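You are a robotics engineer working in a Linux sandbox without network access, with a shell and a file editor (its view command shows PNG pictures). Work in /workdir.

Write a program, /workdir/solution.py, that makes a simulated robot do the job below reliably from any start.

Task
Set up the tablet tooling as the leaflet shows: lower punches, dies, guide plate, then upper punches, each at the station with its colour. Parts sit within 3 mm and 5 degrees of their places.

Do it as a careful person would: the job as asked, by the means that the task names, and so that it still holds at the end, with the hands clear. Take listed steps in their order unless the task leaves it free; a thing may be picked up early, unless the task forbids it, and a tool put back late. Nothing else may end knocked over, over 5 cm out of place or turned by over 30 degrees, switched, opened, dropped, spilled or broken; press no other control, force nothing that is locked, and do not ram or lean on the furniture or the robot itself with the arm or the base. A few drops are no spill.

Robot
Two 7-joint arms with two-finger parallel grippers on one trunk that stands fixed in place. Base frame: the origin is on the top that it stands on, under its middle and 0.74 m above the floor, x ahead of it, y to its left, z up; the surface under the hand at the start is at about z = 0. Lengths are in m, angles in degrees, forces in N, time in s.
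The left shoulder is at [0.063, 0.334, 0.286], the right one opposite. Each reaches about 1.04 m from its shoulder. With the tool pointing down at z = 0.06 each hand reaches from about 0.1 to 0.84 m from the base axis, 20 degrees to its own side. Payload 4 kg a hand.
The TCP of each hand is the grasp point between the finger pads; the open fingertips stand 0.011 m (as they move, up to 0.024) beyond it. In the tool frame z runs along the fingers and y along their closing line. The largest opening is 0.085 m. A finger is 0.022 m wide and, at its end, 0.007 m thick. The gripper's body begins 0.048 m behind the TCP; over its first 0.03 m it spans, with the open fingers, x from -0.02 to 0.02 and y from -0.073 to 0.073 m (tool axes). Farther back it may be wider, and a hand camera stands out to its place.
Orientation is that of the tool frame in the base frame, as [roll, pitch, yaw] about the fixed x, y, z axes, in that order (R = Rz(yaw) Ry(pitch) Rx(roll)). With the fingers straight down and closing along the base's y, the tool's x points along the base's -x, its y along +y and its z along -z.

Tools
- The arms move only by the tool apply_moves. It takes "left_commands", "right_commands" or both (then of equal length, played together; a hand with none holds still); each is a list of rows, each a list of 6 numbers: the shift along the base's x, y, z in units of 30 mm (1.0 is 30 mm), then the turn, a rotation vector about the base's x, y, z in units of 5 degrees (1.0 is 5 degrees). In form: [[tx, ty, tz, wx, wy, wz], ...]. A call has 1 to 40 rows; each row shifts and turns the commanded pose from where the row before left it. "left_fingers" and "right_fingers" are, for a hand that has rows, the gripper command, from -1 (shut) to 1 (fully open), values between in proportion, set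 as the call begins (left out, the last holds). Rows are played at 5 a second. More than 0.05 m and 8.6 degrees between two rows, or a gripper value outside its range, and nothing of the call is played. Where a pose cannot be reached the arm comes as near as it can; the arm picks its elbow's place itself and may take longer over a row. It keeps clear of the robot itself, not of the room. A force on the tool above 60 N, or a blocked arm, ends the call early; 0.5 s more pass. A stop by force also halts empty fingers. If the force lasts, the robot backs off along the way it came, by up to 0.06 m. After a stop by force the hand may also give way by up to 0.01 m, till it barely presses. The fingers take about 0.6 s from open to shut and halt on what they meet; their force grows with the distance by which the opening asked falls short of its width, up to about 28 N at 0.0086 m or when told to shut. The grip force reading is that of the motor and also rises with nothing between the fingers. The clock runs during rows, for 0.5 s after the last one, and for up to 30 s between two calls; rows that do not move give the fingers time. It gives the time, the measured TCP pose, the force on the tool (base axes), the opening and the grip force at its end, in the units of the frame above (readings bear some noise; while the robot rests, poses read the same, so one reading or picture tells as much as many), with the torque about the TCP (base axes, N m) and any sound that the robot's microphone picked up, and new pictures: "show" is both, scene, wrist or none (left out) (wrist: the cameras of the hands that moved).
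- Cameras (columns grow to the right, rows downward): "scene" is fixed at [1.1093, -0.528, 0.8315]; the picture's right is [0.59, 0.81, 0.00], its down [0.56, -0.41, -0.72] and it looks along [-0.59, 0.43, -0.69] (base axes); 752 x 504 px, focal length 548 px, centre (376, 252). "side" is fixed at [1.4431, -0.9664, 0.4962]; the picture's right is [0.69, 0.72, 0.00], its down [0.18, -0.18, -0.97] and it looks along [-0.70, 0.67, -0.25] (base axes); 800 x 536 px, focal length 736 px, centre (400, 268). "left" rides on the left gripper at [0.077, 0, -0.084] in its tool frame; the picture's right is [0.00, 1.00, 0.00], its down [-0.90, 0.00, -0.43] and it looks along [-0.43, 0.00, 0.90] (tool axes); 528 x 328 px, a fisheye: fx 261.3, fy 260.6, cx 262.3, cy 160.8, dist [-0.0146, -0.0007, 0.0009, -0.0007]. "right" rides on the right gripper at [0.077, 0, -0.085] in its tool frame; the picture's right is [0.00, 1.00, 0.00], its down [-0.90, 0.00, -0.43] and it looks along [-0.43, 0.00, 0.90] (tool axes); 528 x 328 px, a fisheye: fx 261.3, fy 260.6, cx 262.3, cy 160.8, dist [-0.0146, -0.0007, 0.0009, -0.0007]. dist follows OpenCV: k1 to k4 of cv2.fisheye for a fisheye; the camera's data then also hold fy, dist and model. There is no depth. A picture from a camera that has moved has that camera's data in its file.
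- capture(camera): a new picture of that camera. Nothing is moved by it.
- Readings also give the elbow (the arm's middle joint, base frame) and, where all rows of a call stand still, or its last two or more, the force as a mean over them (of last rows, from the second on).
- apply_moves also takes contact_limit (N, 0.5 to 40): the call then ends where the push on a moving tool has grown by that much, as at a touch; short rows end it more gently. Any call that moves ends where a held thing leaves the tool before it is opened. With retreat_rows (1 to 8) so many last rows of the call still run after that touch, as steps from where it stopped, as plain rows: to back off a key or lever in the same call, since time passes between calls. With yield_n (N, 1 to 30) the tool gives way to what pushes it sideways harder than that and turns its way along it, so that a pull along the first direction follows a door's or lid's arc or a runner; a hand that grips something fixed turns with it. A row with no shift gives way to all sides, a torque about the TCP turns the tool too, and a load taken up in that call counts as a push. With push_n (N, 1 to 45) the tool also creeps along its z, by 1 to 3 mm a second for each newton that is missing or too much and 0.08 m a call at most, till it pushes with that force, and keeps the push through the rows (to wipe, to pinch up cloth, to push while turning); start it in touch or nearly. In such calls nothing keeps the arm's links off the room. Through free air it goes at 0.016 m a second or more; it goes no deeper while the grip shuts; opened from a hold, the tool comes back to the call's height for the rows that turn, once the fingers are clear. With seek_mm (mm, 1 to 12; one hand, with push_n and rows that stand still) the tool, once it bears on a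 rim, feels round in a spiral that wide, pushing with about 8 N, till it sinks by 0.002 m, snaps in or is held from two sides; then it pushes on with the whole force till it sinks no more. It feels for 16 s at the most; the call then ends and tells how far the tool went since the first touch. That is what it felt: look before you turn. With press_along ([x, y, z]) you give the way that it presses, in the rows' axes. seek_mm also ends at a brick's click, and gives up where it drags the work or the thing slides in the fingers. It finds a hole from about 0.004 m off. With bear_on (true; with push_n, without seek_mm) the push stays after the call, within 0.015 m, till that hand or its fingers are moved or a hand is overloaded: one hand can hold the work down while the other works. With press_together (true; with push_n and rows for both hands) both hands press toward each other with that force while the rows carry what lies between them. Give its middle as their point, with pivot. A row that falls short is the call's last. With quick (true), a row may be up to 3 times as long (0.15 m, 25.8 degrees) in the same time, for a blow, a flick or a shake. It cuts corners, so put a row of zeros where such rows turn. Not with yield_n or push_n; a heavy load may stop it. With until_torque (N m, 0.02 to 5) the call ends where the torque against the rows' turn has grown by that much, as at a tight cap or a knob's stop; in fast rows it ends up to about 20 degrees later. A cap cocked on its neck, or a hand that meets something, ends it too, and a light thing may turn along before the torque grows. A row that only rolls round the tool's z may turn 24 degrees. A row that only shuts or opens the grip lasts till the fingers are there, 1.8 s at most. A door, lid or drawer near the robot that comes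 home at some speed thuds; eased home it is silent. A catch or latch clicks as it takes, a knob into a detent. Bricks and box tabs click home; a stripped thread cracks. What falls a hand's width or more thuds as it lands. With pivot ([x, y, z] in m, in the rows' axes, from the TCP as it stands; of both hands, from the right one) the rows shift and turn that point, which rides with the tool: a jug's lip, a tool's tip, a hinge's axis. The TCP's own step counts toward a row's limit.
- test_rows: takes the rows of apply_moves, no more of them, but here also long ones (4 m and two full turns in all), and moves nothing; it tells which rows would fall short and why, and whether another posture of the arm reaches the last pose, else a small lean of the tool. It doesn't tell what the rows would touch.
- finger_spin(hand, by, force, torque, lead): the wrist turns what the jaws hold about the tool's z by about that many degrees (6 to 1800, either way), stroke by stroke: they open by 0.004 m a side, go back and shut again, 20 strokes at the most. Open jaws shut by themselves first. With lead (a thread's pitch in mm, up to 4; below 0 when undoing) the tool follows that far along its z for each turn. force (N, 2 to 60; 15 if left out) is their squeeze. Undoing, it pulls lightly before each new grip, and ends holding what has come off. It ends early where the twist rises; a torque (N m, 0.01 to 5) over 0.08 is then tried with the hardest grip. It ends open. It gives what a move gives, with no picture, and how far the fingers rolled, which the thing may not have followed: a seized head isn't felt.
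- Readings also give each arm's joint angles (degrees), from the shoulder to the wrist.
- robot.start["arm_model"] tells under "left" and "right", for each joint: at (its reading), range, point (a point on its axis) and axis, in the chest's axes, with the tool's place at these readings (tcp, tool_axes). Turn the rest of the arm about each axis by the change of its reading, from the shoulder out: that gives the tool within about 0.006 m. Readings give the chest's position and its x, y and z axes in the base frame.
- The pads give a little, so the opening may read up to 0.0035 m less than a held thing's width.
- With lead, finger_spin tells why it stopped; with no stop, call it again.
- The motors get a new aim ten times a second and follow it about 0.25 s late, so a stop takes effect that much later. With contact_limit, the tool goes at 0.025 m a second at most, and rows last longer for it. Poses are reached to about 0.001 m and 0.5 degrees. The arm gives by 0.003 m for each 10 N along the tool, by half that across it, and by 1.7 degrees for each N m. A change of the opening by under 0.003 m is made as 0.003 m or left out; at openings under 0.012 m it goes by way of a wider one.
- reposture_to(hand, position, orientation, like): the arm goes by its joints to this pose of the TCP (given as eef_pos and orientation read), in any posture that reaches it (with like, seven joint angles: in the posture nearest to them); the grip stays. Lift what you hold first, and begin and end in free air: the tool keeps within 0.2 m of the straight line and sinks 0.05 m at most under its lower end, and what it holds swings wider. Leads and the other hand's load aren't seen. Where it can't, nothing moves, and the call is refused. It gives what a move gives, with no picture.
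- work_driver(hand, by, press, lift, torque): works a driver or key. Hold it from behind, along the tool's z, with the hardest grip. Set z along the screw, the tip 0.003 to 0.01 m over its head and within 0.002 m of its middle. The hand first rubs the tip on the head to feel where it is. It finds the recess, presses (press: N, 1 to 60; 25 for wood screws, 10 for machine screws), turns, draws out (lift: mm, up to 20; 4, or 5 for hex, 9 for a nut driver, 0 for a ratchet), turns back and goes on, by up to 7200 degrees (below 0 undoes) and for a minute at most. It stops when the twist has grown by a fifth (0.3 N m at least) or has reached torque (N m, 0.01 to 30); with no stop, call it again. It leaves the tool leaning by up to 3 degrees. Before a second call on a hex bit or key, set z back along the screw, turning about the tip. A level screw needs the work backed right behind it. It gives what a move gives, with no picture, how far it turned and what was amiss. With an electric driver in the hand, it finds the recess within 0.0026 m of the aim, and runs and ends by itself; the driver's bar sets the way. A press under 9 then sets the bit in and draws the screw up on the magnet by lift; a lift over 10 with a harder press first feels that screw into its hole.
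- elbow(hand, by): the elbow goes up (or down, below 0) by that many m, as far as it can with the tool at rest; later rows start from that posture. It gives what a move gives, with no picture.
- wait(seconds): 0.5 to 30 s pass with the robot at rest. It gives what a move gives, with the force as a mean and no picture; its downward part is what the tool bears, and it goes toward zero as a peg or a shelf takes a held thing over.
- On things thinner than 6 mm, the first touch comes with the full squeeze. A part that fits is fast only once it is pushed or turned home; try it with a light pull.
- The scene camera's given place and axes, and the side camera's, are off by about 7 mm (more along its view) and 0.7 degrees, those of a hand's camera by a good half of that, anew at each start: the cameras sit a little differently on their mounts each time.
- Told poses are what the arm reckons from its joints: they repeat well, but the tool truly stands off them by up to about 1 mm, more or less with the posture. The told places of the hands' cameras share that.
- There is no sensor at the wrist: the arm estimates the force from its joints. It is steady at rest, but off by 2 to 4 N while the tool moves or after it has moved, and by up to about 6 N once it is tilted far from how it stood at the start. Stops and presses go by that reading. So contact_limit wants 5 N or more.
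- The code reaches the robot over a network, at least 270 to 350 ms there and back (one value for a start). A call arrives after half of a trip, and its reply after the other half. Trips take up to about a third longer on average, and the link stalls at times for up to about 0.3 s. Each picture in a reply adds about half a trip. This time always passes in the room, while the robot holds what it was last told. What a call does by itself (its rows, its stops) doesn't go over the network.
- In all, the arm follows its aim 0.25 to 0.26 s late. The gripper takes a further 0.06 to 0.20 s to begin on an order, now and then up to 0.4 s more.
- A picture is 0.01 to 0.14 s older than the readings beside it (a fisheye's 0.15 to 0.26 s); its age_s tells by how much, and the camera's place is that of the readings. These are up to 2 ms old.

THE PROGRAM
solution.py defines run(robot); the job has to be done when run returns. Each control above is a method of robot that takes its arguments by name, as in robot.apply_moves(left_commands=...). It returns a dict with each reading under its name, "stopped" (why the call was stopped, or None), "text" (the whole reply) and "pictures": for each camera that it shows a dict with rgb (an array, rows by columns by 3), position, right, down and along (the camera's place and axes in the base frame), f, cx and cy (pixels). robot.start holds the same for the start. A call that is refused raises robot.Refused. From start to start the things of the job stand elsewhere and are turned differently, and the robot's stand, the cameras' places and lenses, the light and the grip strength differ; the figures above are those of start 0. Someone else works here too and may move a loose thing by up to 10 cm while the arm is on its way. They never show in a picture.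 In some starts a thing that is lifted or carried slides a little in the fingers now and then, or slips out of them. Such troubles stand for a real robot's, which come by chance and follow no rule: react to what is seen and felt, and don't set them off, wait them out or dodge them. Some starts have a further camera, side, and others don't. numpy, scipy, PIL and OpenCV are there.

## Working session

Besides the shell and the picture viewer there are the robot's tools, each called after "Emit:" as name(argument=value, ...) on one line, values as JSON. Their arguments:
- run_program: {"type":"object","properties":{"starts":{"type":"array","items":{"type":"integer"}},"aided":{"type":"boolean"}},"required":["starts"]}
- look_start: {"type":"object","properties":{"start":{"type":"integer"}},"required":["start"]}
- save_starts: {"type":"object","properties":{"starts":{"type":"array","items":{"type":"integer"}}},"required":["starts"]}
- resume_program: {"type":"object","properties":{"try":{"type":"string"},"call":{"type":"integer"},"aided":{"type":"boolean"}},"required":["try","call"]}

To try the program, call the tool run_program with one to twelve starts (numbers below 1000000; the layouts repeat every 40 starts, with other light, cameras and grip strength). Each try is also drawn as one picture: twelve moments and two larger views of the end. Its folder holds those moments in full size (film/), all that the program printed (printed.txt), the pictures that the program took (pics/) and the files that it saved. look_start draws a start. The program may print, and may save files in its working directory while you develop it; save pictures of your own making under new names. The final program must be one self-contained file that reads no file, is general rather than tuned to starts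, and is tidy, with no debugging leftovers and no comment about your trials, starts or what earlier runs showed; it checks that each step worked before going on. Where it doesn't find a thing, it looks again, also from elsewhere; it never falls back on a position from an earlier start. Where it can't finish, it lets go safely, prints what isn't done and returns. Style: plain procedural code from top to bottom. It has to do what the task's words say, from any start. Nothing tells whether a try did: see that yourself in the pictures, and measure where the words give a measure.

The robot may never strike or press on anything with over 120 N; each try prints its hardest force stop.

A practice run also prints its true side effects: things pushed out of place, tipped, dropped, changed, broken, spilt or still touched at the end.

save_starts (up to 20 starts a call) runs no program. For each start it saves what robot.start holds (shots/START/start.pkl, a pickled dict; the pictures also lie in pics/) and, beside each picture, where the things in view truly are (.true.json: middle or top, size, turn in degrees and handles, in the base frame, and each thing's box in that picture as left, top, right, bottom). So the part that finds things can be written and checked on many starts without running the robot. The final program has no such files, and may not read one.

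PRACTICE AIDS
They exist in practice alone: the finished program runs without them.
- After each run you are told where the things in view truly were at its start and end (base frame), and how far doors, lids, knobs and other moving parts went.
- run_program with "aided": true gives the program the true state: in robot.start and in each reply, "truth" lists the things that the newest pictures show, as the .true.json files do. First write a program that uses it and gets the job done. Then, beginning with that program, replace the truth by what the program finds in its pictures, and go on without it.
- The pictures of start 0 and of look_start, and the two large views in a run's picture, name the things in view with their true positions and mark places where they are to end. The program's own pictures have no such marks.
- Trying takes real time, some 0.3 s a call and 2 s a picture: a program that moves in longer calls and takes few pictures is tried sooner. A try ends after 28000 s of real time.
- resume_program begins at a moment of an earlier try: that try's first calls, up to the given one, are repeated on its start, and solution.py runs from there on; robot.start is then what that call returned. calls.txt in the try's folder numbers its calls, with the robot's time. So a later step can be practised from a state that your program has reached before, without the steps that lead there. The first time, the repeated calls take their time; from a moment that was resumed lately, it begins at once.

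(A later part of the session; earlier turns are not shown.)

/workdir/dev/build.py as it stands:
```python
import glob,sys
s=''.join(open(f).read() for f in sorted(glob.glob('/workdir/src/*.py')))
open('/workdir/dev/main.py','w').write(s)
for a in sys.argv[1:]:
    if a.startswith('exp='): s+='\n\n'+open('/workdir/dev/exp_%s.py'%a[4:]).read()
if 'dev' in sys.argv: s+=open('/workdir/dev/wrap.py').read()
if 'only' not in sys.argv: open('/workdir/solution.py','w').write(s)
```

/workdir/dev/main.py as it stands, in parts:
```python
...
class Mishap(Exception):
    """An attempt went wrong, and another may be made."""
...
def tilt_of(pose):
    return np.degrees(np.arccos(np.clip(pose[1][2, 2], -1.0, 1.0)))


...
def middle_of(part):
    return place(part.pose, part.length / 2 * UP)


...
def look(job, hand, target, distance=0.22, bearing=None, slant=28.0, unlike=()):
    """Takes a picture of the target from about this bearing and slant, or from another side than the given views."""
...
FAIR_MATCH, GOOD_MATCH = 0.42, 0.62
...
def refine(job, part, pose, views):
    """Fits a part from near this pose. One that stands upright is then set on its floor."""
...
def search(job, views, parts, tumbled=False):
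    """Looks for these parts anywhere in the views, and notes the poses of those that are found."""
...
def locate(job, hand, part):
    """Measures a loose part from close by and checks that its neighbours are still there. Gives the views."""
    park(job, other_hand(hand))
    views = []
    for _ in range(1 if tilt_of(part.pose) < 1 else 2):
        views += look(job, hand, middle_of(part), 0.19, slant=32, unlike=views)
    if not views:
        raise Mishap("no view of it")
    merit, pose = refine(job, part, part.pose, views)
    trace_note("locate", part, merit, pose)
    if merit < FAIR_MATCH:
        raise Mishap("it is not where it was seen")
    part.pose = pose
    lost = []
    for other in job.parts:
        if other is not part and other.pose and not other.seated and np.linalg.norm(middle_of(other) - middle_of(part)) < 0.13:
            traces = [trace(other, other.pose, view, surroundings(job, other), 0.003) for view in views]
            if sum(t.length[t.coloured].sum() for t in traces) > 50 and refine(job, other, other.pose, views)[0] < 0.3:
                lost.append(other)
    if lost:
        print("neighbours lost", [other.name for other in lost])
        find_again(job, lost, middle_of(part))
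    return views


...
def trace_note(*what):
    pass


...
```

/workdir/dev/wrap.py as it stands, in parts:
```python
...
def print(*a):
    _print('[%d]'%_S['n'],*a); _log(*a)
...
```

```bash
cd /workdir && cp dev/main.py dev/main_013.py && python3 dev/build.py dev && grep -B3 -A3 "not where\|met something\|no view\|has moved" runs/012_start{2,23,4,7,36,77}/log.txt | cut -c9-210 | grep -v "felt\|lowered"
```

```text
_start2/log.txt-[90 t=245]     yellow lower punch locate m=0.25 at [698.2 -31.1  44. ] tilt 0.0 moved [-0.4  0.5 -0.2] ERR [ 0.2 -0.1  0. ] tilt 0 (90)
_start2/log.txt:[90 t=245] yellow lower punch: it is not where it was seen
_start2/log.txt-[101 t=269]     green lower punch locate m=0.63 at [ 707.3 -152.5   44. ] tilt 0.0 moved [ 0.3  1.  -0.2] ERR [ 0.3  0.5 -0. ] tilt 0 (101)
_start2/log.txt-[101 t=269]     green lower punch plan seat right 3.2  at [ 707.3 -152.5   44. ] tilt 0.0 moved [0. 0. 0.] ERR [ 0.3  0.5 -0. ] tilt 0 (101)
_start2/log.txt-[105 t=279]     green lower punch last look 0.67 m=0.66 at [ 707.2 -152.9   44.1] tilt 0.0 moved [-0.1 -0.5  0.1] ERR [0.2 0.1 0.1] tilt 0 (105)

_start2/log.txt-[148 t=374]     green die locate m=0.76 at [489.7  14.   20. ] tilt 0.0 moved [ 0.1  0.5 -0. ] ERR [ 0.7 -0.   0. ] tilt 0 (148)
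_start2/log.txt-[148 t=374]     green die plan seat left 0.5  at [489.7  14.   20. ] tilt 0.0 moved [0. 0. 0.] ERR [ 0.7 -0.   0. ] tilt 0 (148)
_start2/log.txt-[152 t=384]     green die last look 0.00 m=0.35 at [489.7  14.   20. ] tilt 0.0 moved [ 0.  0. -0.] ERR [-73.3  -2.    0. ] tilt 0 (152)
_start2/log.txt:[152 t=384] green die: it has moved
_start2/log.txt-[164 t=414]     red die locate m=0.85 at [525.2 -52.6  20.1] tilt 0.0 moved [-0.3  0.7 -0.2] ERR [0.2 0.4 0.1] tilt 0 (164)
_start2/log.txt-[164 t=414]     red die plan seat left 0.6  at [525.2 -52.6  20.1] tilt 0.0 moved [0. 0. 0.] ERR [0.2 0.4 0.1] tilt 0 (164)
_start2/log.txt-[168 t=421]     red die last look 0.81 m=0.83 at [525.3 -52.8  20.1] tilt 0.0 moved [ 0.1 -0.2  0. ] ERR [0.3 0.2 0.1] tilt 0 (168)

_start23/log.txt-[536 t=1275] TESTDROP blue upper punch f=0.49 [-50. 148. 189.]
_start23/log.txt-[536 t=1275] blue upper punch: it slipped out of the fingers
_start23/log.txt-[545 t=1298]     green upper punch locate m=0.21 at [492.6 148.4  56.5] tilt 0.0 moved [-2.9 -3.6 -0. ] ERR [73.6 15.4 45.5] tilt 87 (545)
_start23/log.txt:[545 t=1298] green upper punch: it is not where it was seen
_start23/log.txt-[556 t=1319]     yellow upper punch locate m=0.70 at [556.8 292.3  56.5] tilt 0.0 moved [-0.   0.4 -0.1] ERR [-0.2  0.3 -0.5] tilt 0 (556)
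_start23/log.txt-[556 t=1319]     yellow upper punch plan seat left 0.6  at [556.8 292.3  56.5] tilt 0.0 moved [0. 0. 0.] ERR [-0.2  0.3 -0.5] tilt 0 (556)
_start23/log.txt-[560 t=1334]     yellow upper punch last look 0.72 m=0.72 at [556.7 291.9  56.7] tilt 0.0 moved [-0.  -0.4  0.2] ERR [-0.3 -0.1 -0.3] tilt 0 (560)

_start23/log.txt-[630 t=1475]     green upper punch locate m=0.70 at [417.5 131.6   9.9] tilt 86.0 moved [-0.6 -1.1 -0.4] ERR [-1.5 -1.4 -1.1] tilt 87 (630)
_start23/log.txt-[630 t=1475]     green upper punch plan pass right 11.8  at [417.5 131.6   9.9] tilt 86.0 moved [0. 0. 0.] ERR [-1.5 -1.4 -1.1] tilt 87 (630)
_start23/log.txt-[634 t=1482]     green upper punch last look 0.66 m=0.69 at [417.9 131.8  10.9] tilt 87.2 moved [0.4 0.1 1. ] ERR [-1.1 -1.2 -0.1] tilt 87 (634)
_start23/log.txt:[636 t=1486] green upper punch: the fingers met something on the way down
_start23/log.txt-[650 t=1520]     red upper punch locate m=0.70 at [489.2 387.4  19.3] tilt 89.2 moved [0.2 0.5 0.9] ERR [ 0.2 -0.6  1.3] tilt 90 (650)
_start23/log.txt-[650 t=1520]     red upper punch plan shift left 17.2  at [489.2 387.4  19.3] tilt 89.2 moved [0. 0. 0.] ERR [ 0.2 -0.6  1.3] tilt 90 (650)
_start23/log.txt-[654 t=1537]     red upper punch last look 0.82 m=0.73 at [488.8 387.2  19. ] tilt 90.0 moved [-0.3 -0.1 -0.3] ERR [-0.2 -0.8  1. ] tilt 90 (654)

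_start4/log.txt-[210 t=540]     red lower punch in hand kept 0.65 m=0.66 at [450.3 -79.9 208.2] tilt 0.2 moved [-0.  -0.   2.8] ERR [-1.7  0.1  3.2] tilt 2 (210)
_start4/log.txt-[214 t=549]     red lower punch offered m=0.75 at [451.7 -79.5 206. ] tilt 2.6 moved [ 1.5  0.4 -2.4] ERR [-0.3  0.5  1. ] tilt 2 (214)
_start4/log.txt-[218 t=559]     red lower punch last look 0.32 m=0.67 at [451.7 -79.5 206.2] tilt 2.8 moved [0.  0.1 0.2] ERR [-0.3  0.5  1.2] tilt 2 (218)
_start4/log.txt:[218 t=559] red lower punch: it has moved
_start4/log.txt-[223 t=586]     red lower punch set down  at [624.2 285.8  19.1] tilt 89.9 moved [0. 0. 0.] ERR [ 172.2  365.8 -185.9] tilt 2 (218)
_start4/log.txt-[234 t=616]     yellow lower punch locate m=0.66 at [664.8 -74.2  44. ] tilt 0.0 moved [-0.1  0.4  0.1] ERR [-0.2  0.8  0. ] tilt 0 (234)
_start4/log.txt-[234 t=616]     yellow lower punch plan seat right 2.5  at [664.8 -74.2  44. ] tilt 0.0 moved [0. 0. 0.] ERR [-0.2  0.8  0. ] tilt 0 (234)

_start4/log.txt-[581 t=1410]     blue upper punch locate m=0.08 at [573.8 147.8  26. ] tilt 92.6 moved [0.4 1.6 6.9] ERR [-11.2  25.8   6. ] tilt 87 (581)
_start4/log.txt:[581 t=1410] blue upper punch: it is not where it was seen
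_start4/log.txt-[595 t=1454]     green upper punch locate m=0.74 at [547.9 156.5  19.1] tilt 86.3 moved [-0.9  0.2 -1.6] ERR [-0.1  0.5 -0.9] tilt 87 (595)
_start4/log.txt-[595 t=1454]     green upper punch plan pass left 18.0  at [547.9 156.5  19.1] tilt 86.3 moved [0. 0. 0.] ERR [-0.1  0.5 -0.9] tilt 87 (595)
_start4/log.txt-[599 t=1479]     green upper punch last look 0.74 m=0.74 at [548.1 156.3  19.3] tilt 86.8 moved [ 0.1 -0.2  0.2] ERR [ 0.1  0.3 -0.7] tilt 87 (599)

_start36/log.txt-[159 t=391]     blue die locate m=0.74 at [ 489.2 -188.2   20. ] tilt 0.0 moved [0.3 0.3 0.3] ERR [ 1.2  0.8 -0. ] tilt 0 (159)
_start36/log.txt-[159 t=391]     blue die plan seat right 0.6  at [ 489.2 -188.2   20. ] tilt 0.0 moved [0. 0. 0.] ERR [ 1.2  0.8 -0. ] tilt 0 (159)
_start36/log.txt-[163 t=398]     blue die last look 0.00 m=0.34 at [ 489.2 -188.2   20. ] tilt 0.0 moved [ 0.  0. -0.] ERR [-43.8  85.8  -0. ] tilt 0 (163)
_start36/log.txt:[163 t=398] blue die: it has moved
_start36/log.txt-[202 t=488]     red die locate m=0.74 at [ 575.  -139.5   20. ] tilt 0.0 moved [-0.1  0.   0.4] ERR [1.  0.5 0. ] tilt 0 (202)
_start36/log.txt-[202 t=488]     red die plan seat right 0.6  at [ 575.  -139.5   20. ] tilt 0.0 moved [0. 0. 0.] ERR [1.  0.5 0. ] tilt 0 (202)
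_start36/log.txt-[206 t=494]     red die last look 0.76 m=0.76 at [ 575.2 -139.6   20. ] tilt 0.0 moved [ 0.1 -0.1  0. ] ERR [1.2 0.4 0. ] tilt 0 (206)

_start77/log.txt-[103 t=256] TESTDROP red lower punch f=0.39 [ 110. -153.  151.]
_start77/log.txt-[103 t=256] red lower punch: it slipped out of the fingers
_start77/log.txt-[112 t=283]     yellow lower punch locate m=0.03 at [670.  -57.2  44. ] tilt 0.0 moved [ 0.6 -1.1 -0.1] ERR [ -3.  -45.2  25. ] tilt 90 (112)
_start77/log.txt:[112 t=283] yellow lower punch: it is not where it was seen
_start77/log.txt-[122 t=308]     red lower punch locate m=0.63 at [670.1 -78.9  44. ] tilt 0.0 moved [-0.4  0.4 -0.1] ERR [ 0.1  0.1 -0. ] tilt 0 (122)
_start77/log.txt-[122 t=308]     red lower punch plan seat right 1.6  at [670.1 -78.9  44. ] tilt 0.0 moved [0. 0. 0.] ERR [ 0.1  0.1 -0. ] tilt 0 (122)
_start77/log.txt-[126 t=319]     red lower punch last look 0.64 m=0.64 at [670.2 -79.2  43.9] tilt 0.0 moved [ 0.2 -0.2 -0.1] ERR [ 0.2 -0.2 -0.1] tilt 0 (126)

_start77/log.txt-[211 t=522]     red die locate m=0.68 at [ 580.4 -126.4   20.1] tilt 0.0 moved [ 0.1 -0.5  0.1] ERR [ 0.4 -0.4  0.1] tilt 0 (211)
_start77/log.txt-[211 t=522]     red die plan seat right 0.6  at [ 580.4 -126.4   20.1] tilt 0.0 moved [0. 0. 0.] ERR [ 0.4 -0.4  0.1] tilt 0 (211)
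_start77/log.txt-[215 t=528]     red die last look 0.03 m=0.32 at [ 580.4 -126.4   20.1] tilt 0.0 moved [ 0.  0. -0.] ERR [-50.6 -74.4   0.1] tilt 0 (215)
_start77/log.txt:[215 t=528] red die: it has moved
_start77/log.txt-[225 t=549]     blue die locate m=0.72 at [ 575.1 -213.4   20. ] tilt 0.0 moved [-0.3 -0.4 -0.1] ERR [ 0.1 -0.4  0. ] tilt 0 (225)
_start77/log.txt-[225 t=549]     blue die plan seat right 0.7  at [ 575.1 -213.4   20. ] tilt 0.0 moved [0. 0. 0.] ERR [ 0.1 -0.4  0. ] tilt 0 (225)
_start77/log.txt-[229 t=556]     blue die last look 0.78 m=0.77 at [ 575.1 -213.3   20. ] tilt 0.0 moved [-0.   0.1 -0. ] ERR [ 0.1 -0.3  0. ] tilt 0 (229)

_start77/log.txt-[306 t=713] apply_moves ['heard: thud']
_start77/log.txt-[306 t=713] TESTDROP guide plate f=0.39 [ 54. 159. 149.]
_start77/log.txt-[306 t=713] guide plate: it slipped out of the fingers
_start77/log.txt:[315 t=727] guide plate: no view of it
_start77/log.txt-[325 t=749]     guide plate locate m=0.80 at [612.4 221.9  27.9] tilt 0.0 moved [-0.3 -0.3 -0.4] ERR [-0.6 -0.1 -0.1] tilt 0 (325)
_start77/log.txt-[325 t=749]     guide plate plan seat left 0.6  at [612.4 221.9  27.9] tilt 0.0 moved [0. 0. 0.] ERR [-0.6 -0.1 -0.1] tilt 0 (325)
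_start77/log.txt-[329 t=755]     guide plate last look 0.79 m=0.81 at [612.4 221.8  27.8] tilt 0.0 moved [-0.  -0.1 -0.1] ERR [-0.6 -0.2 -0.2] tilt 0 (329)
```

```bash
cd /workdir && python3 - <<'E'
def sub(f,a,b,n=1):
    s=open(f).read(); assert s.count(a)>=1,(f,a); open(f,'w').write(s.replace(a,b) if n==0 else s.replace(a,b,n))
E='src/e_act.py'
sub(E,'''    for _ in range(1 if tilt_of(part.pose) < 1 else 2):
        views += look(job, hand, middle_of(part), 0.19, slant=32, unlike=views)
    if not views:
        raise Mishap("no view of it")
    merit, pose = refine(job, part, part.pose, views)
    trace_note("locate", part, merit, pose)
    if merit < FAIR_MATCH:
        raise Mishap("it is not where it was seen")
''','''    for count in (1, 2, 3):
        views += look(job, hand, middle_of(part), 0.19, slant=32, unlike=views)
        if not views:
            raise Mishap("no view of it")
        merit, pose = refine(job, part, part.pose, views)
        if merit < 0.1 or merit > FAIR_MATCH and (count > 1 or tilt_of(part.pose) < 1):
            break
    trace_note("locate %d" % len(views), part, merit, pose)
    if merit < 0.33:
        raise Mishap("it is not where it was seen")
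''')
E
python3 dev/build.py dev; cp dev/main.py dev/main_013.py
```

```text
(no output)
```

Emit:
run_program(starts=[123,125,126,128,130,133,134,147,142,144,149,152], aided=true)

```text
start 123: the program ran to its end; ended at 792 s after 365 calls; force stops 0; side effects: none; picture: runs/013_start123/film.png
truly, at the start (base frame, m): red lower punch middle [0.707, -0.391, 0.044], turned -46.0 degrees; red die middle [0.513, -0.284, 0.02], turned -152.0 degrees; red upper punch middle [0.606, 0.324, 0.019], turned -158.0 degrees; yellow lower punch middle [0.709, -0.209, 0.044], turned 64.0 degrees; yellow die middle [0.536, -0.454, 0.011], turned 135.0 degrees; yellow upper punch middle [0.525, 0.2, 0.057], turned 90.0 degrees; green lower punch middle [0.713, -0.453, 0.035], turned -161.0 degrees; green die middle [0.586, -0.231, 0.02], turned 171.0 degrees; green upper punch middle [0.535, 0.078, 0.057], turned -154.0 degrees; blue lower punch middle [0.699, -0.278, 0.044], turned 33.0 degrees; blue die middle [0.573, -0.308, 0.02], turned -1.0 degrees; blue upper punch middle [0.566, 0.246, 0.057], turned -27.0 degrees; punch guide plate middle [0.706, 0.157, 0.028], turned -64.0 degrees; tooling head middle [0.565, -0.025, 0.074], turned 90.0 degrees; tooling leaflet middle [0.24, 0.033, 0.133], turned 70.0 degrees; tooling kit board middle [0.585, -0.025, 0.028], turned 90.0 degrees
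truly, at the end (base frame, m): red lower punch middle [0.592, -0.052, 0.056], turned 78.0 degrees; red die middle [0.592, -0.052, 0.086], turned 150.0 degrees; red upper punch middle [0.592, -0.052, 0.138], turned -35.0 degrees; yellow lower punch middle [0.592, 0.002, 0.056], turned 24.0 degrees; yellow die middle [0.592, 0.002, 0.086], turned -133.0 degrees; yellow upper punch middle [0.592, 0.002, 0.138], turned 88.0 degrees; green lower punch middle [0.538, 0.002, 0.056], turned 173.0 degrees; green die middle [0.538, 0.002, 0.086], turned 153.0 degrees; green upper punch middle [0.538, 0.002, 0.138], turned -155.0 degrees; blue lower punch middle [0.538, -0.052, 0.056], turned 25.0 degrees; blue die middle [0.538, -0.052, 0.086], turned 82.0 degrees; blue upper punch middle [0.539, -0.052, 0.138], turned 11.0 degrees; punch guide plate middle [0.565, -0.025, 0.146], turned -89.0 degrees
[365] The tooling is set up.
[365] real 1130 cpu 74

start 125: the program ran to its end; ended at 833 s after 375 calls; force stops 0; side effects: none; picture: runs/013_start125/film.png
truly, at the start (base frame, m): red lower punch middle [0.613, -0.185, 0.044], turned -73.0 degrees; red die middle [0.503, -0.125, 0.02], turned -102.0 degrees; red upper punch middle [0.541, 0.565, 0.011], turned -105.0 degrees; yellow lower punch middle [0.581, -0.091, 0.044], turned 86.0 degrees; yellow die middle [0.552, -0.245, 0.02], turned 25.0 degrees; yellow upper punch middle [0.525, 0.35, 0.057], turned 90.0 degrees; green lower punch middle [0.539, -0.297, 0.035], turned -167.0 degrees; green die middle [0.49, -0.004, 0.02], turned 36.0 degrees; green upper punch middle [0.554, 0.258, 0.057], turned -178.0 degrees; blue lower punch middle [0.59, -0.132, 0.044], turned 168.0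 degrees; blue die middle [0.491, -0.229, 0.02], turned -85.0 degrees; blue upper punch middle [0.525, 0.405, 0.057], turned 90.0 degrees; punch guide plate middle [0.667, 0.31, 0.028], turned -94.0 degrees; tooling leaflet middle [0.253, 0.054, 0.133], turned 106.0 degrees; tooling head middle [0.565, 0.125, 0.074], turned 90.0 degrees
truly, at the end (base frame, m): red lower punch middle [0.592, 0.099, 0.056], turned -1.0 degrees; red die middle [0.592, 0.099, 0.086], turned -149.0 degrees; red upper punch middle [0.592, 0.099, 0.138], turned -36.0 degrees; yellow lower punch middle [0.592, 0.152, 0.056], turned -69.0 degrees; yellow die middle [0.592, 0.152, 0.086], turned 90.0 degrees; yellow upper punch middle [0.592, 0.153, 0.139], turned 88.0 degrees; green lower punch middle [0.538, 0.152, 0.056], turned 170.0 degrees; green die middle [0.538, 0.152, 0.086], turned 90.0 degrees; green upper punch middle [0.538, 0.152, 0.138], turned 123.0 degrees; blue lower punch middle [0.538, 0.098, 0.056], turned -119.0 degrees; blue die middle [0.538, 0.098, 0.086], turned -90.0 degrees; blue upper punch middle [0.539, 0.098, 0.138], turned 91.0 degrees; punch guide plate middle [0.565, 0.125, 0.146], turned -89.0 degrees
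[143] red die: it has moved
[375] The tooling is set up.
[375] real 1196 cpu 81

start 126: the program ran to its end; ended at 839 s after 382 calls; force stops 0; side effects: none; picture: runs/013_start126/film.png
truly, at the start (base frame, m): red lower punch middle [0.677, -0.31, 0.044], turned 96.0 degrees; red die middle [0.602, -0.213, 0.02], turned -171.0 degrees; red upper punch middle [0.562, 0.381, 0.013], turned -52.0 degrees; yellow lower punch middle [0.686, -0.248, 0.044], turned 93.0 degrees; yellow die middle [0.485, -0.364, 0.02], turned -144.0 degrees; yellow upper punch middle [0.525, 0.2, 0.057], turned 90.0 degrees; green lower punch middle [0.692, -0.457, 0.035], turned -147.0 degrees; green die middle [0.545, -0.16, 0.02], turned 66.0 degrees; green upper punch middle [0.524, 0.109, 0.057], turned 46.0 degrees; blue lower punch middle [0.645, -0.275, 0.044], turned 90.0 degrees; blue die middle [0.553, -0.331, 0.02], turned -138.0 degrees; blue upper punch middle [0.588, 0.29, 0.057], turned -99.0 degrees; punch guide plate middle [0.629, 0.127, 0.028], turned -102.0 degrees; tooling head middle [0.565, -0.025, 0.074], turned 90.0 degrees; tooling kit board middle [0.585, -0.025, 0.028], turned 90.0 degrees; tooling leaflet middle [0.245, 0.059, 0.133], turned 79.0 degrees
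truly, at the end (base frame, m): red lower punch middle [0.592, -0.052, 0.056], turned -149.0 degrees; red die middle [0.592, -0.051, 0.086], turned 140.0 degrees; red upper punch middle [0.592, -0.051, 0.138], turned -180.0 degrees; yellow lower punch middle [0.592, 0.002, 0.056], turned -126.0 degrees; yellow die middle [0.592, 0.002, 0.086], turned -63.0 degrees; yellow upper punch middle [0.592, 0.003, 0.138], turned 93.0 degrees; green lower punch middle [0.538, 0.002, 0.056], turned -155.0 degrees; green die middle [0.538, 0.002, 0.086], turned -28.0 degrees; green upper punch middle [0.539, 0.003, 0.138], turned 52.0 degrees; blue lower punch middle [0.538, -0.052, 0.056], turned 81.0 degrees; blue die middle [0.538, -0.051, 0.086], turned -58.0 degrees; blue upper punch middle [0.538, -0.051, 0.138], turned -80.0 degrees; punch guide plate middle [0.565, -0.024, 0.146], turned -90.0 degrees
[146] yellow die: it slipped out of the fingers
[382] The tooling is set up.
[382] real 1195 cpu 80

start 128: the program ran to its end; ended at 757 s after 357 calls; force stops 0; side effects: none; picture: runs/013_start128/film.png
truly, at the start (base frame, m): red lower punch middle [0.643, -0.385, 0.044], turned 27.0 degrees; red die middle [0.475, -0.303, 0.02], turned 90.0 degrees; red upper punch middle [0.526, 0.337, 0.013], turned 136.0 degrees; yellow lower punch middle [0.65, -0.218, 0.044], turned 18.0 degrees; yellow die middle [0.548, -0.44, 0.02], turned -35.0 degrees; yellow upper punch middle [0.515, 0.182, 0.057], turned -95.0 degrees; green lower punch middle [0.685, -0.48, 0.035], turned -108.0 degrees; green die middle [0.468, -0.231, 0.02], turned 44.0 degrees; green upper punch middle [0.508, 0.086, 0.057], turned 142.0 degrees; blue lower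 punch middle [0.66, -0.271, 0.044], turned -149.0 degrees; blue die middle [0.466, -0.365, 0.02], turned -95.0 degrees; blue upper punch middle [0.442, 0.226, 0.057], turned 113.0 degrees; punch guide plate middle [0.654, 0.169, 0.028], turned 130.0 degrees; tooling head middle [0.515, -0.075, 0.074], turned 90.0 degrees; tooling leaflet middle [0.216, 0.035, 0.133], turned 106.0 degrees; tooling kit board middle [0.535, -0.075, 0.028], turned 90.0 degrees
truly, at the end (base frame, m): red lower punch middle [0.542, -0.102, 0.056], turned 145.0 degrees; red die middle [0.542, -0.101, 0.086], turned 22.0 degrees; red upper punch middle [0.542, -0.101, 0.138], turned -83.0 degrees; yellow lower punch middle [0.542, -0.048, 0.056], turned 4.0 degrees; yellow die middle [0.542, -0.048, 0.086], turned -22.0 degrees; yellow upper punch middle [0.542, -0.048, 0.139], turned -146.0 degrees; green lower punch middle [0.489, -0.048, 0.056], turned -103.0 degrees; green die middle [0.488, -0.048, 0.086], turned -45.0 degrees; green upper punch middle [0.488, -0.049, 0.138], turned 144.0 degrees; blue lower punch middle [0.488, -0.102, 0.056], turned -165.0 degrees; blue die middle [0.489, -0.102, 0.086], turned -18.0 degrees; blue upper punch middle [0.489, -0.102, 0.138], turned 56.0 degrees; punch guide plate middle [0.515, -0.075, 0.146], turned 91.0 degrees
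[357] The tooling is set up.
[357] real 1071 cpu 70

start 130: the program ran to its end; ended at 848 s after 393 calls; force stops 0; side effects: none; picture: runs/013_start130/film.png
truly, at the start (base frame, m): red lower punch middle [0.679, -0.341, 0.044], turned -39.0 degrees; red die middle [0.507, -0.218, 0.02], turned 91.0 degrees; red upper punch middle [0.606, 0.314, 0.019], turned 19.0 degrees; yellow lower punch middle [0.678, -0.255, 0.044], turned -76.0 degrees; yellow die middle [0.525, -0.369, 0.02], turned 90.0 degrees; yellow upper punch middle [0.564, 0.178, 0.057], turned -174.0 degrees; green lower punch middle [0.611, -0.391, 0.044], turned 155.0 degrees; green die middle [0.575, -0.19, 0.02], turned 159.0 degrees; green upper punch middle [0.525, 0.103, 0.057], turned -158.0 degrees; blue lower punch middle [0.711, -0.278, 0.044], turned -96.0 degrees; blue die middle [0.549, -0.321, 0.02], turned -65.0 degrees; blue upper punch middle [0.574, 0.264, 0.057], turned -142.0 degrees; punch guide plate middle [0.723, 0.234, 0.028], turned 33.0 degrees; tooling head middle [0.565, -0.025, 0.074], turned 90.0 degrees; tooling kit board middle [0.585, -0.025, 0.028], turned 90.0 degrees; tooling leaflet middle [0.25, 0.048, 0.133], turned 107.0 degrees
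truly, at the end (base frame, m): red lower punch middle [0.592, -0.052, 0.056], turned 86.0 degrees; red die middle [0.592, -0.052, 0.086], turned 9.0 degrees; red upper punch middle [0.592, -0.052, 0.138], turned 7.0 degrees; yellow lower punch middle [0.592, 0.002, 0.056], turned 56.0 degrees; yellow die middle [0.592, 0.002, 0.086], turned 104.0 degrees; yellow upper punch middle [0.592, 0.002, 0.138], turned -175.0 degrees; green lower punch middle [0.538, 0.002, 0.056], turned 131.0 degrees; green die middle [0.538, 0.002, 0.086], turned 61.0 degrees; green upper punch middle [0.538, 0.002, 0.138], turned -159.0 degrees; blue lower punch middle [0.538, -0.052, 0.056], turned -79.0 degrees; blue die middle [0.538, -0.052, 0.086], turned -65.0 degrees; blue upper punch middle [0.538, -0.051, 0.138], turned -105.0 degrees; punch guide plate middle [0.565, -0.025, 0.146], turned 0.0 degrees
[100] red lower punch: it slipped out of the fingers
[226] green die: it has moved
[393] The tooling is set up.
[393] real 1146 cpu 82

start 133: the program ran to its end; ended at 774 s after 363 calls; force stops 0; side effects: none; picture: runs/013_start133/film.png
truly, at the start (base frame, m): red lower punch middle [0.596, -0.238, 0.044], turned 30.0 degrees; red die middle [0.497, -0.152, 0.02], turned 66.0 degrees; red upper punch middle [0.527, 0.513, 0.011], turned -100.0 degrees; yellow lower punch middle [0.58, -0.151, 0.044], turned 115.0 degrees; yellow die middle [0.502, -0.333, 0.011], turned 80.0 degrees; yellow upper punch middle [0.482, 0.275, 0.057], turned 90.0 degrees; green lower punch middle [0.572, -0.304, 0.044], turned -178.0 degrees; green die middle [0.549, -0.087, 0.02], turned 82.0 degrees; green upper punch middle [0.481, 0.195, 0.057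], turned 8.0 degrees; blue lower punch middle [0.645, -0.175, 0.044], turned 90.0 degrees; blue die middle [0.509, -0.244, 0.02], turned -93.0 degrees; blue upper punch middle [0.525, 0.355, 0.057], turned 90.0 degrees; punch guide plate middle [0.63, 0.311, 0.028], turned -140.0 degrees; tooling leaflet middle [0.266, 0.152, 0.133], turned 84.0 degrees; tooling head middle [0.565, 0.075, 0.074], turned 90.0 degrees; tooling kit board middle [0.585, 0.075, 0.028], turned 90.0 degrees
truly, at the end (base frame, m): red lower punch middle [0.592, 0.048, 0.056], turned 137.0 degrees; red die middle [0.592, 0.048, 0.086], turned 41.0 degrees; red upper punch middle [0.592, 0.048, 0.138], turned -102.0 degrees; yellow lower punch middle [0.592, 0.102, 0.056], turned 33.0 degrees; yellow die middle [0.592, 0.102, 0.086], turned 151.0 degrees; yellow upper punch middle [0.592, 0.102, 0.138], turned 91.0 degrees; green lower punch middle [0.538, 0.102, 0.056], turned 150.0 degrees; green die middle [0.538, 0.102, 0.086], turned 47.0 degrees; green upper punch middle [0.538, 0.102, 0.138], turned 7.0 degrees; blue lower punch middle [0.538, 0.049, 0.056], turned 154.0 degrees; blue die middle [0.538, 0.048, 0.086], turned -29.0 degrees; blue upper punch middle [0.538, 0.048, 0.138], turned 163.0 degrees; punch guide plate middle [0.565, 0.075, 0.146], turned -180.0 degrees
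[363] The tooling is set up.
[363] real 1100 cpu 86

start 134: the program ran to its end; ended at 876 s after 383 calls; force stops 0; side effects: none; picture: runs/013_start134/film.png
truly, at the start (base frame, m): red lower punch middle [0.722, -0.25, 0.044], turned 9.0 degrees; red die middle [0.595, -0.114, 0.02], turned 24.0 degrees; red upper punch middle [0.525, 0.41, 0.057], turned 90.0 degrees; yellow lower punch middle [0.722, -0.102, 0.044], turned -59.0 degrees; yellow die middle [0.532, -0.346, 0.011], turned 112.0 degrees; yellow upper punch middle [0.566, 0.296, 0.057], turned -14.0 degrees; green lower punch middle [0.631, -0.355, 0.035], turned -150.0 degrees; green die middle [0.594, -0.054, 0.02], turned 68.0 degrees; green upper punch middle [0.505, 0.197, 0.057], turned -165.0 degrees; blue lower punch middle [0.645, -0.175, 0.044], turned 90.0 degrees; blue die middle [0.552, -0.186, 0.02], turned 128.0 degrees; blue upper punch middle [0.62, 0.376, 0.057], turned 34.0 degrees; punch guide plate middle [0.728, 0.19, 0.028], turned -22.0 degrees; tooling leaflet middle [0.25, 0.17, 0.133], turned 83.0 degrees; tooling head middle [0.565, 0.075, 0.074], turned 90.0 degrees; tooling kit board middle [0.585, 0.075, 0.028], turned 90.0 degrees
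truly, at the end (base frame, m): red lower punch middle [0.592, 0.048, 0.056], turned 105.0 degrees; red die middle [0.592, 0.048, 0.086], turned 178.0 degrees; red upper punch middle [0.592, 0.049, 0.139], turned 89.0 degrees; yellow lower punch middle [0.592, 0.102, 0.056], turned -149.0 degrees; yellow die middle [0.592, 0.102, 0.086], turned -173.0 degrees; yellow upper punch middle [0.592, 0.102, 0.138], turned 56.0 degrees; green lower punch middle [0.538, 0.102, 0.056], turned -175.0 degrees; green die middle [0.538, 0.102, 0.086], turned 120.0 degrees; green upper punch middle [0.538, 0.102, 0.138], turned -165.0 degrees; blue lower punch middle [0.538, 0.048, 0.056], turned 173.0 degrees; blue die middle [0.538, 0.048, 0.086], turned -175.0 degrees; blue upper punch middle [0.538, 0.048, 0.138], turned 24.0 degrees; punch guide plate middle [0.565, 0.075, 0.146], turned 1.0 degrees
[165] green die: it has moved
[184] red die: it slipped out of the fingers
[383] The tooling is set up.
[383] real 1185 cpu 77

start 147: the program ran to its end; ended at 982 s after 420 calls; force stops 0; side effects: none; picture: runs/013_start147/film.png
truly, at the start (base frame, m): red lower punch middle [0.788, -0.065, 0.044], turned -132.0 degrees; red die middle [0.634, -0.134, 0.02], turned 108.0 degrees; red upper punch middle [0.24, 0.302, 0.018], turned -112.0 degrees; yellow lower punch middle [0.68, -0.004, 0.044], turned 170.0 degrees; yellow die middle [0.752, -0.32, 0.011], turned -129.0 degrees; yellow upper punch middle [0.357, 0.216, 0.057], turned -155.0 degrees; green lower punch middle [0.886, -0.195, 0.035], turned -105.0 degrees; green die middle [0.631, -0.059, 0.02], turned -117.0 degrees; green upper punch middle [0.376, 0.109, 0.057],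 turned -3.0 degrees; blue lower punch middle [0.721, -0.092, 0.044], turned 135.0 degrees; blue die middle [0.64, -0.223, 0.02], turned 118.0 degrees; blue upper punch middle [0.286, 0.228, 0.057], turned 95.0 degrees; punch guide plate middle [0.472, 0.279, 0.027], turned -22.0 degrees; tooling leaflet middle [0.251, -0.192, 0.133], turned 155.0 degrees; tooling head middle [0.488, 0.028, 0.074], turned 135.0 degrees; tooling kit board middle [0.502, 0.042, 0.028], turned 135.0 degrees
truly, at the end (base frame, m): red lower punch middle [0.526, 0.028, 0.056], turned 125.0 degrees; red die middle [0.526, 0.028, 0.086], turned 135.0 degrees; red upper punch middle [0.527, 0.028, 0.138], turned -168.0 degrees; yellow lower punch middle [0.488, 0.066, 0.056], turned 121.0 degrees; yellow die middle [0.488, 0.066, 0.086], turned -104.0 degrees; yellow upper punch middle [0.488, 0.066, 0.138], turned 131.0 degrees; green lower punch middle [0.45, 0.028, 0.056], turned -112.0 degrees; green die middle [0.45, 0.028, 0.086], turned -134.0 degrees; green upper punch middle [0.45, 0.028, 0.138], turned 31.0 degrees; blue lower punch middle [0.488, -0.009, 0.056], turned -170.0 degrees; blue die middle [0.488, -0.01, 0.086], turned -141.0 degrees; blue upper punch middle [0.488, -0.01, 0.138], turned 133.0 degrees; punch guide plate middle [0.488, 0.028, 0.146], turned -45.0 degrees
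[97] red lower punch: it has moved
[216] blue die: it has moved
[420] The tooling is set up.
[420] real 1366 cpu 111

start 142: the program ran to its end; ended at 1007 s after 431 calls; force stops 0; side effects: none; picture: runs/013_start142/film.png
truly, at the start (base frame, m): red lower punch middle [0.716, -0.144, 0.044], turned 54.0 degrees; red die middle [0.525, -0.053, 0.02], turned 90.0 degrees; red upper punch middle [0.494, 0.556, 0.018], turned 169.0 degrees; yellow lower punch middle [0.76, -0.039, 0.009], turned 90.0 degrees; yellow die middle [0.5, -0.214, 0.016], turned -166.0 degrees; yellow upper punch middle [0.525, 0.4, 0.057], turned 90.0 degrees; green lower punch middle [0.693, -0.251, 0.035], turned -93.0 degrees; green die middle [0.533, 0.001, 0.02], turned 110.0 degrees; green upper punch middle [0.496, 0.284, 0.057], turned -65.0 degrees; blue lower punch middle [0.645, -0.075, 0.044], turned 90.0 degrees; blue die middle [0.572, -0.091, 0.02], turned 14.0 degrees; blue upper punch middle [0.594, 0.438, 0.057], turned -107.0 degrees; punch guide plate middle [0.611, 0.34, 0.028], turned -175.0 degrees; tooling leaflet middle [0.312, 0.21, 0.133], turned 93.0 degrees; tooling head middle [0.565, 0.175, 0.074], turned 90.0 degrees
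truly, at the end (base frame, m): red lower punch middle [0.592, 0.148, 0.056], turned 122.0 degrees; red die middle [0.592, 0.148, 0.086], turned 145.0 degrees; red upper punch middle [0.592, 0.148, 0.138], turned 99.0 degrees; yellow lower punch middle [0.592, 0.202, 0.056], turned 35.0 degrees; yellow die middle [0.592, 0.202, 0.086], turned -175.0 degrees; yellow upper punch middle [0.592, 0.202, 0.138], turned 149.0 degrees; green lower punch middle [0.538, 0.202, 0.056], turned -102.0 degrees; green die middle [0.538, 0.202, 0.086], turned 107.0 degrees; green upper punch middle [0.538, 0.202, 0.138], turned -114.0 degrees; blue lower punch middle [0.538, 0.148, 0.056], turned 81.0 degrees; blue die middle [0.538, 0.148, 0.086], turned 85.0 degrees; blue upper punch middle [0.538, 0.148, 0.138], turned -125.0 degrees; punch guide plate middle [0.565, 0.175, 0.146], turned -180.0 degrees; tooling leaflet middle [0.312, 0.21, 0.133], turned 93.0 degrees
[150] yellow lower punch: it slipped out of the fingers
[431] The tooling is set up.
[431] real 1381 cpu 98

start 144: the program ran to its end; ended at 899 s after 399 calls; force stops 0; side effects: none; picture: runs/013_start144/film.png
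truly, at the start (base frame, m): red lower punch middle [0.699, -0.234, 0.044], turned 105.0 degrees; red die middle [0.492, -0.162, 0.02], turned -22.0 degrees; red upper punch middle [0.618, 0.374, 0.02], turned -178.0 degrees; yellow lower punch middle [0.652, -0.085, 0.044], turned 173.0 degrees; yellow die middle [0.625, -0.325, 0.011], turned -157.0 degrees; yellow upper punch middle [0.525, 0.3, 0.057], turned 90.0 degrees; green lower punch middle [0.708, -0.34, 0.009], turned -180.0 degrees; green die middle [0.601, -0.108, 0.02], turned 1.0 degrees; green upper punch middle [0.48, 0.274, 0.057], turned 76.0 degrees; blue lower punch middle [0.692, -0.165, 0.044], turned -118.0 degrees; blue die middle [0.605, -0.233, 0.02], turned 106.0 degrees; blue upper punch middle [0.597, 0.329, 0.057], turned -45.0 degrees; punch guide plate middle [0.722, 0.292, 0.028], turned 53.0 degrees; tooling leaflet middle [0.273, 0.039, 0.133], turned 74.0 degrees; tooling head middle [0.565, 0.075, 0.074], turned 90.0 degrees; tooling kit board middle [0.585, 0.075, 0.028], turned 90.0 degrees
truly, at the end (base frame, m): red lower punch middle [0.592, 0.048, 0.056], turned -143.0 degrees; red die middle [0.592, 0.048, 0.086], turned -43.0 degrees; red upper punch middle [0.592, 0.049, 0.138], turned -17.0 degrees; yellow lower punch middle [0.592, 0.102, 0.056], turned 101.0 degrees; yellow die middle [0.592, 0.102, 0.086], turned -154.0 degrees; yellow upper punch middle [0.592, 0.102, 0.138], turned 149.0 degrees; green lower punch middle [0.538, 0.102, 0.056], turned 41.0 degrees; green die middle [0.538, 0.102, 0.086], turned -29.0 degrees; green upper punch middle [0.538, 0.102, 0.138], turned 30.0 degrees; blue lower punch middle [0.539, 0.048, 0.056], turned -144.0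 degrees; blue die middle [0.538, 0.048, 0.086], turned 150.0 degrees; blue upper punch middle [0.538, 0.048, 0.139], turned 0.0 degrees; punch guide plate middle [0.565, 0.075, 0.146], turned 91.0 degrees
[76] red lower punch: it slipped out of the fingers
[399] The tooling is set up.
[399] real 1270 cpu 89

start 149: the program ran to its end; ended at 1225 s after 501 calls; force stops 0; side effects: none; picture: runs/013_start149/film.png
truly, at the start (base frame, m): red lower punch middle [0.699, -0.196, 0.044], turned 26.0 degrees; red die middle [0.495, -0.107, 0.02], turned -171.0 degrees; red upper punch middle [0.489, 0.486, 0.018], turned -176.0 degrees; yellow lower punch middle [0.676, -0.009, 0.044], turned 122.0 degrees; yellow die middle [0.542, -0.265, 0.016], turned -111.0 degrees; yellow upper punch middle [0.525, 0.35, 0.057], turned 90.0 degrees; green lower punch middle [0.679, -0.29, 0.009], turned -3.0 degrees; green die middle [0.547, -0.016, 0.02], turned -134.0 degrees; green upper punch middle [0.541, 0.26, 0.057], turned 128.0 degrees; blue lower punch middle [0.678, -0.113, 0.044], turned -125.0 degrees; blue die middle [0.603, -0.149, 0.02], turned -3.0 degrees; blue upper punch middle [0.572, 0.397, 0.057], turned 155.0 degrees; punch guide plate middle [0.707, 0.293, 0.028], turned -69.0 degrees; tooling leaflet middle [0.304, 0.083, 0.133], turned 94.0 degrees; tooling head middle [0.565, 0.125, 0.074], turned 90.0 degrees; tooling kit board middle [0.585, 0.125, 0.028], turned 90.0 degrees
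truly, at the end (base frame, m): red lower punch middle [0.592, 0.098, 0.056], turned 115.0 degrees; red die middle [0.592, 0.098, 0.086], turned 142.0 degrees; red upper punch middle [0.592, 0.098, 0.138], turned 133.0 degrees; yellow lower punch middle [0.592, 0.152, 0.056], turned 21.0 degrees; yellow die middle [0.592, 0.152, 0.086], turned 25.0 degrees; yellow upper punch middle [0.592, 0.152, 0.138], turned 118.0 degrees; green lower punch middle [0.538, 0.152, 0.056], turned 154.0 degrees; green die middle [0.538, 0.152, 0.086], turned -85.0 degrees; green upper punch middle [0.538, 0.152, 0.139], turned -91.0 degrees; blue lower punch middle [0.538, 0.099, 0.056], turned -126.0 degrees; blue die middle [0.538, 0.098, 0.086], turned 35.0 degrees; blue upper punch middle [0.538, 0.098, 0.138], turned -178.0 degrees; punch guide plate middle [0.565, 0.125, 0.146], turned -90.0 degrees
[77] yellow lower punch: it slipped out of the fingers
[231] red die: it slipped out of the fingers
[322] green upper punch: it slipped out of the fingers
[501] The tooling is set up.
[501] real 1653 cpu 128

start 152: the program ran to its end; ended at 852 s after 384 calls; force stops 0; side effects: none; picture: runs/013_start152/film.png
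truly, at the start (base frame, m): red lower punch middle [0.645, -0.225, 0.044], turned 90.0 degrees; red die middle [0.525, -0.153, 0.02], turned 90.0 degrees; red upper punch middle [0.552, 0.515, 0.011], turned 93.0 degrees; yellow lower punch middle [0.76, -0.044, 0.009], turned 90.0 degrees; yellow die middle [0.538, -0.28, 0.02], turned 75.0 degrees; yellow upper punch middle [0.557, 0.237, 0.057], turned -19.0 degrees; green lower punch middle [0.698, -0.269, 0.044], turned -5.0 degrees; green die middle [0.507, -0.099, 0.02], turned -61.0 degrees; green upper punch middle [0.572, 0.191, 0.057], turned -130.0 degrees; blue lower punch middle [0.72, -0.158, 0.044], turned -57.0 degrees; blue die middle [0.525, -0.211, 0.02], turned 90.0 degrees; blue upper punch middle [0.609, 0.378, 0.057], turned -44.0 degrees; punch guide plate middle [0.703, 0.222, 0.028], turned -178.0 degrees; tooling leaflet middle [0.306, 0.132, 0.133], turned 84.0 degrees; tooling head middle [0.565, 0.075, 0.074], turned 90.0 degrees; tooling kit board middle [0.585, 0.075, 0.028], turned 90.0 degrees
truly, at the end (base frame, m): red lower punch middle [0.592, 0.048, 0.056], turned -163.0 degrees; red die middle [0.592, 0.048, 0.086], turned -11.0 degrees; red upper punch middle [0.592, 0.049, 0.138], turned 4.0 degrees; yellow lower punch middle [0.592, 0.102, 0.056], turned 154.0 degrees; yellow die middle [0.592, 0.102, 0.086], turned 83.0 degrees; yellow upper punch middle [0.592, 0.102, 0.138], turned 17.0 degrees; green lower punch middle [0.538, 0.102, 0.056], turned -41.0 degrees; green die middle [0.538, 0.102, 0.086], turned 8.0 degrees; green upper punch middle [0.538, 0.102, 0.139], turned -129.0 degrees; blue lower punch middle [0.538, 0.048, 0.056], turned -51.0 degrees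; blue die middle [0.538, 0.048, 0.086], turned 146.0 degrees; blue upper punch middle [0.538, 0.048, 0.138], turned -55.0 degrees; punch guide plate middle [0.565, 0.075, 0.146], turned -179.0 degrees
[384] The tooling is set up.
[384] real 1223 cpu 84
```

```bash
cd /workdir
cat > dev/score.py <<'E'
"""summary of the logs of a run: anomalies and margins"""
import sys,glob,re,numpy as np
for d in sorted(glob.glob('/workdir/runs/%s_start*'%sys.argv[1])):
    L=open(d+'/log.txt').read().split('\n'); out=[]
    for l in L:
        m=re.match(r'\[(\d+) t=\d+\] +(.*)',l)
        if not m: continue
        n,t=m[1],m[2]
        if 'REFUSED' in t: out.append(n+' REFUSED '+t[8:70])
        elif t.startswith(('apply_moves','reposture_to')):
            if 'thud' not in t and 'held thing left' not in t and 'touch' not in t: out.append(n+' '+t[:130])
        elif ': ' in t and 'ERR' not in t and ' at [' not in t: out.append(n+' '+t[:90])
        elif 'SLID' in t or 'set down' in t or 'neighbours' in t: out.append(n+' '+re.sub(r' +',' ',t)[:140])
        elif m2:=re.search(r'plan (\w+) (\w+) ([\d.]+)',t):
            if m2[1] in('shift','push') or float(m2[3])%10>5: out.append(n+' '+t.split(' at [')[0])
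        elif m2:=re.search(r'lowered, short (\S+) drop (\S+)',t):
            if float(m2[1])>4: out.append(n+' '+t.split(' at [')[0])
        elif m2:=re.search(r'felt (\w+) (\S+)',t):
            if m2[1]!='True' or abs(float(m2[2]))>1.6: out.append(n+' '+t.split(' at [')[0])
        elif m2:=re.search(r'last look (\S+)/(\S+)',t):
            if float(m2[1])<0.5*float(m2[2]): out.append(n+' '+t.split(' at [')[0])
        elif m2:=re.search(r'locate (\d) m=(\S+)',t):
            if float(m2[2])<0.5: out.append(n+' '+t.split(' at [')[0])
        elif m2:=re.search(r'in hand kept (\S+) m=(\S+)',t):
            if float(m2[1])<0.5: out.append(n+' '+t.split(' at [')[0])
    print(d.split('/')[-1],'|',' ; '.join(out))
E
python3 dev/score.py 013
```

```text
013_start123 | 150 yellow die lowered, short 7.8 drop 3.5 F [-2.3, 0.0, 0.5]  ; 152 yellow die lowered, short 12.2 drop 3.5 F [-2.4, -0.8, 1.2] 
013_start125 | 143 red die last look 0.00/0.96 m=0.36 ; 143 red die: it has moved
013_start126 | 146 yellow die: it slipped out of the fingers ; 350 REFUSED reposture_to it found no way there; nothing moved
013_start128 | 
013_start130 | 100 red lower punch: it slipped out of the fingers ; 226 green die last look 0.09/0.96 m=0.43 ; 226 green die: it has moved
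013_start133 | 245 guide plate lowered, short 6.5 drop 0.0 F [-1.3, -0.7, -5.1]  ; 247 guide plate lowered, short 6.5 drop 0.0 F [-3.1, 0.4, -2.8] 
013_start134 | 165 green die last look 0.00/0.96 m=0.33 ; 165 green die: it has moved ; 184 red die: it slipped out of the fingers ; 281 guide plate in hand kept 0.36 m=0.78 ; 284 guide plate SLID 2 views m=0.78 at [566.9 75.4 167.1] tilt 2.4 moved [ 2.1 0.7 -6.5] ERR [ 0.9 0.4 -0.9] tilt 3 (283)
013_start142 | 127 REFUSED reposture_to it found no way there; nothing moved ; 130 REFUSED reposture_to it found no way there; nothing moved ; 132 REFUSED reposture_to it found no way there; nothing moved ; 150 yellow lower punch: it slipped out of the fingers ; 173 REFUSED reposture_to it found no way there; nothing moved ; 277 yellow die plan seat left 5.4 
013_start144 | 76 red lower punch: it slipped out of the fingers ; 277 guide plate in hand kept 0.46 m=0.67 ; 280 guide plate SLID 2 views m=0.67 at [563.5 74.2 166.8] tilt 1.5 moved [-1.1 0. -7.1] ERR [-0.5 -0.8 -1.2] tilt 2 (279)
013_start147 | 97 red lower punch: it has moved ; 120 green lower punch in hand kept 0.26 m=0.67 ; 123 green lower punch SLID 2 views m=0.72 at [449.1 27.6 188.8] tilt 0.6 moved [-0.2 0. -0.8] ERR [-0.9 -0.4 -0.2] tilt 0 (122) ; 147 red lower punch in hand kept 0.29 m=0.62 ; 154 red lower punch SLID 2 views m=0.69 at [525.8 28.2 190.4] tilt 0.1 moved [-0.1 -0.1 0.4] ERR [-0.2 0.2 0.4] tilt 0 (151) ; 216 blue die last look 0.03/0.96 m=0.40 ; 216 blue die: it has moved ; 290 guide plate lowered, short 7.6 drop 0.0 F [0.3, -1.4, -2.1]  ; 292 guide plate lowered, short 8.9 drop 0.0 F [-0.3, -0.6, -0.9] 
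013_start149 | 77 yellow lower punch: it slipped out of the fingers ; 231 red die: it slipped out of the fingers ; 322 green upper punch: it slipped out of the fingers ; 391 REFUSED reposture_to it found no way there; nothing moved ; 427 red upper punch plan shift left 16.4  ; 440 red upper punch set down at [544.8 -15.7 21.4] tilt 89.7 moved [0. 0. 0.] ERR [ 55.8 -501.7 3.4] tilt 90 (431)
013_start152 | 127 REFUSED reposture_to it found no way there; nothing moved ; 129 REFUSED reposture_to it found no way there; nothing moved ; 131 REFUSED reposture_to it found no way there; nothing moved
```

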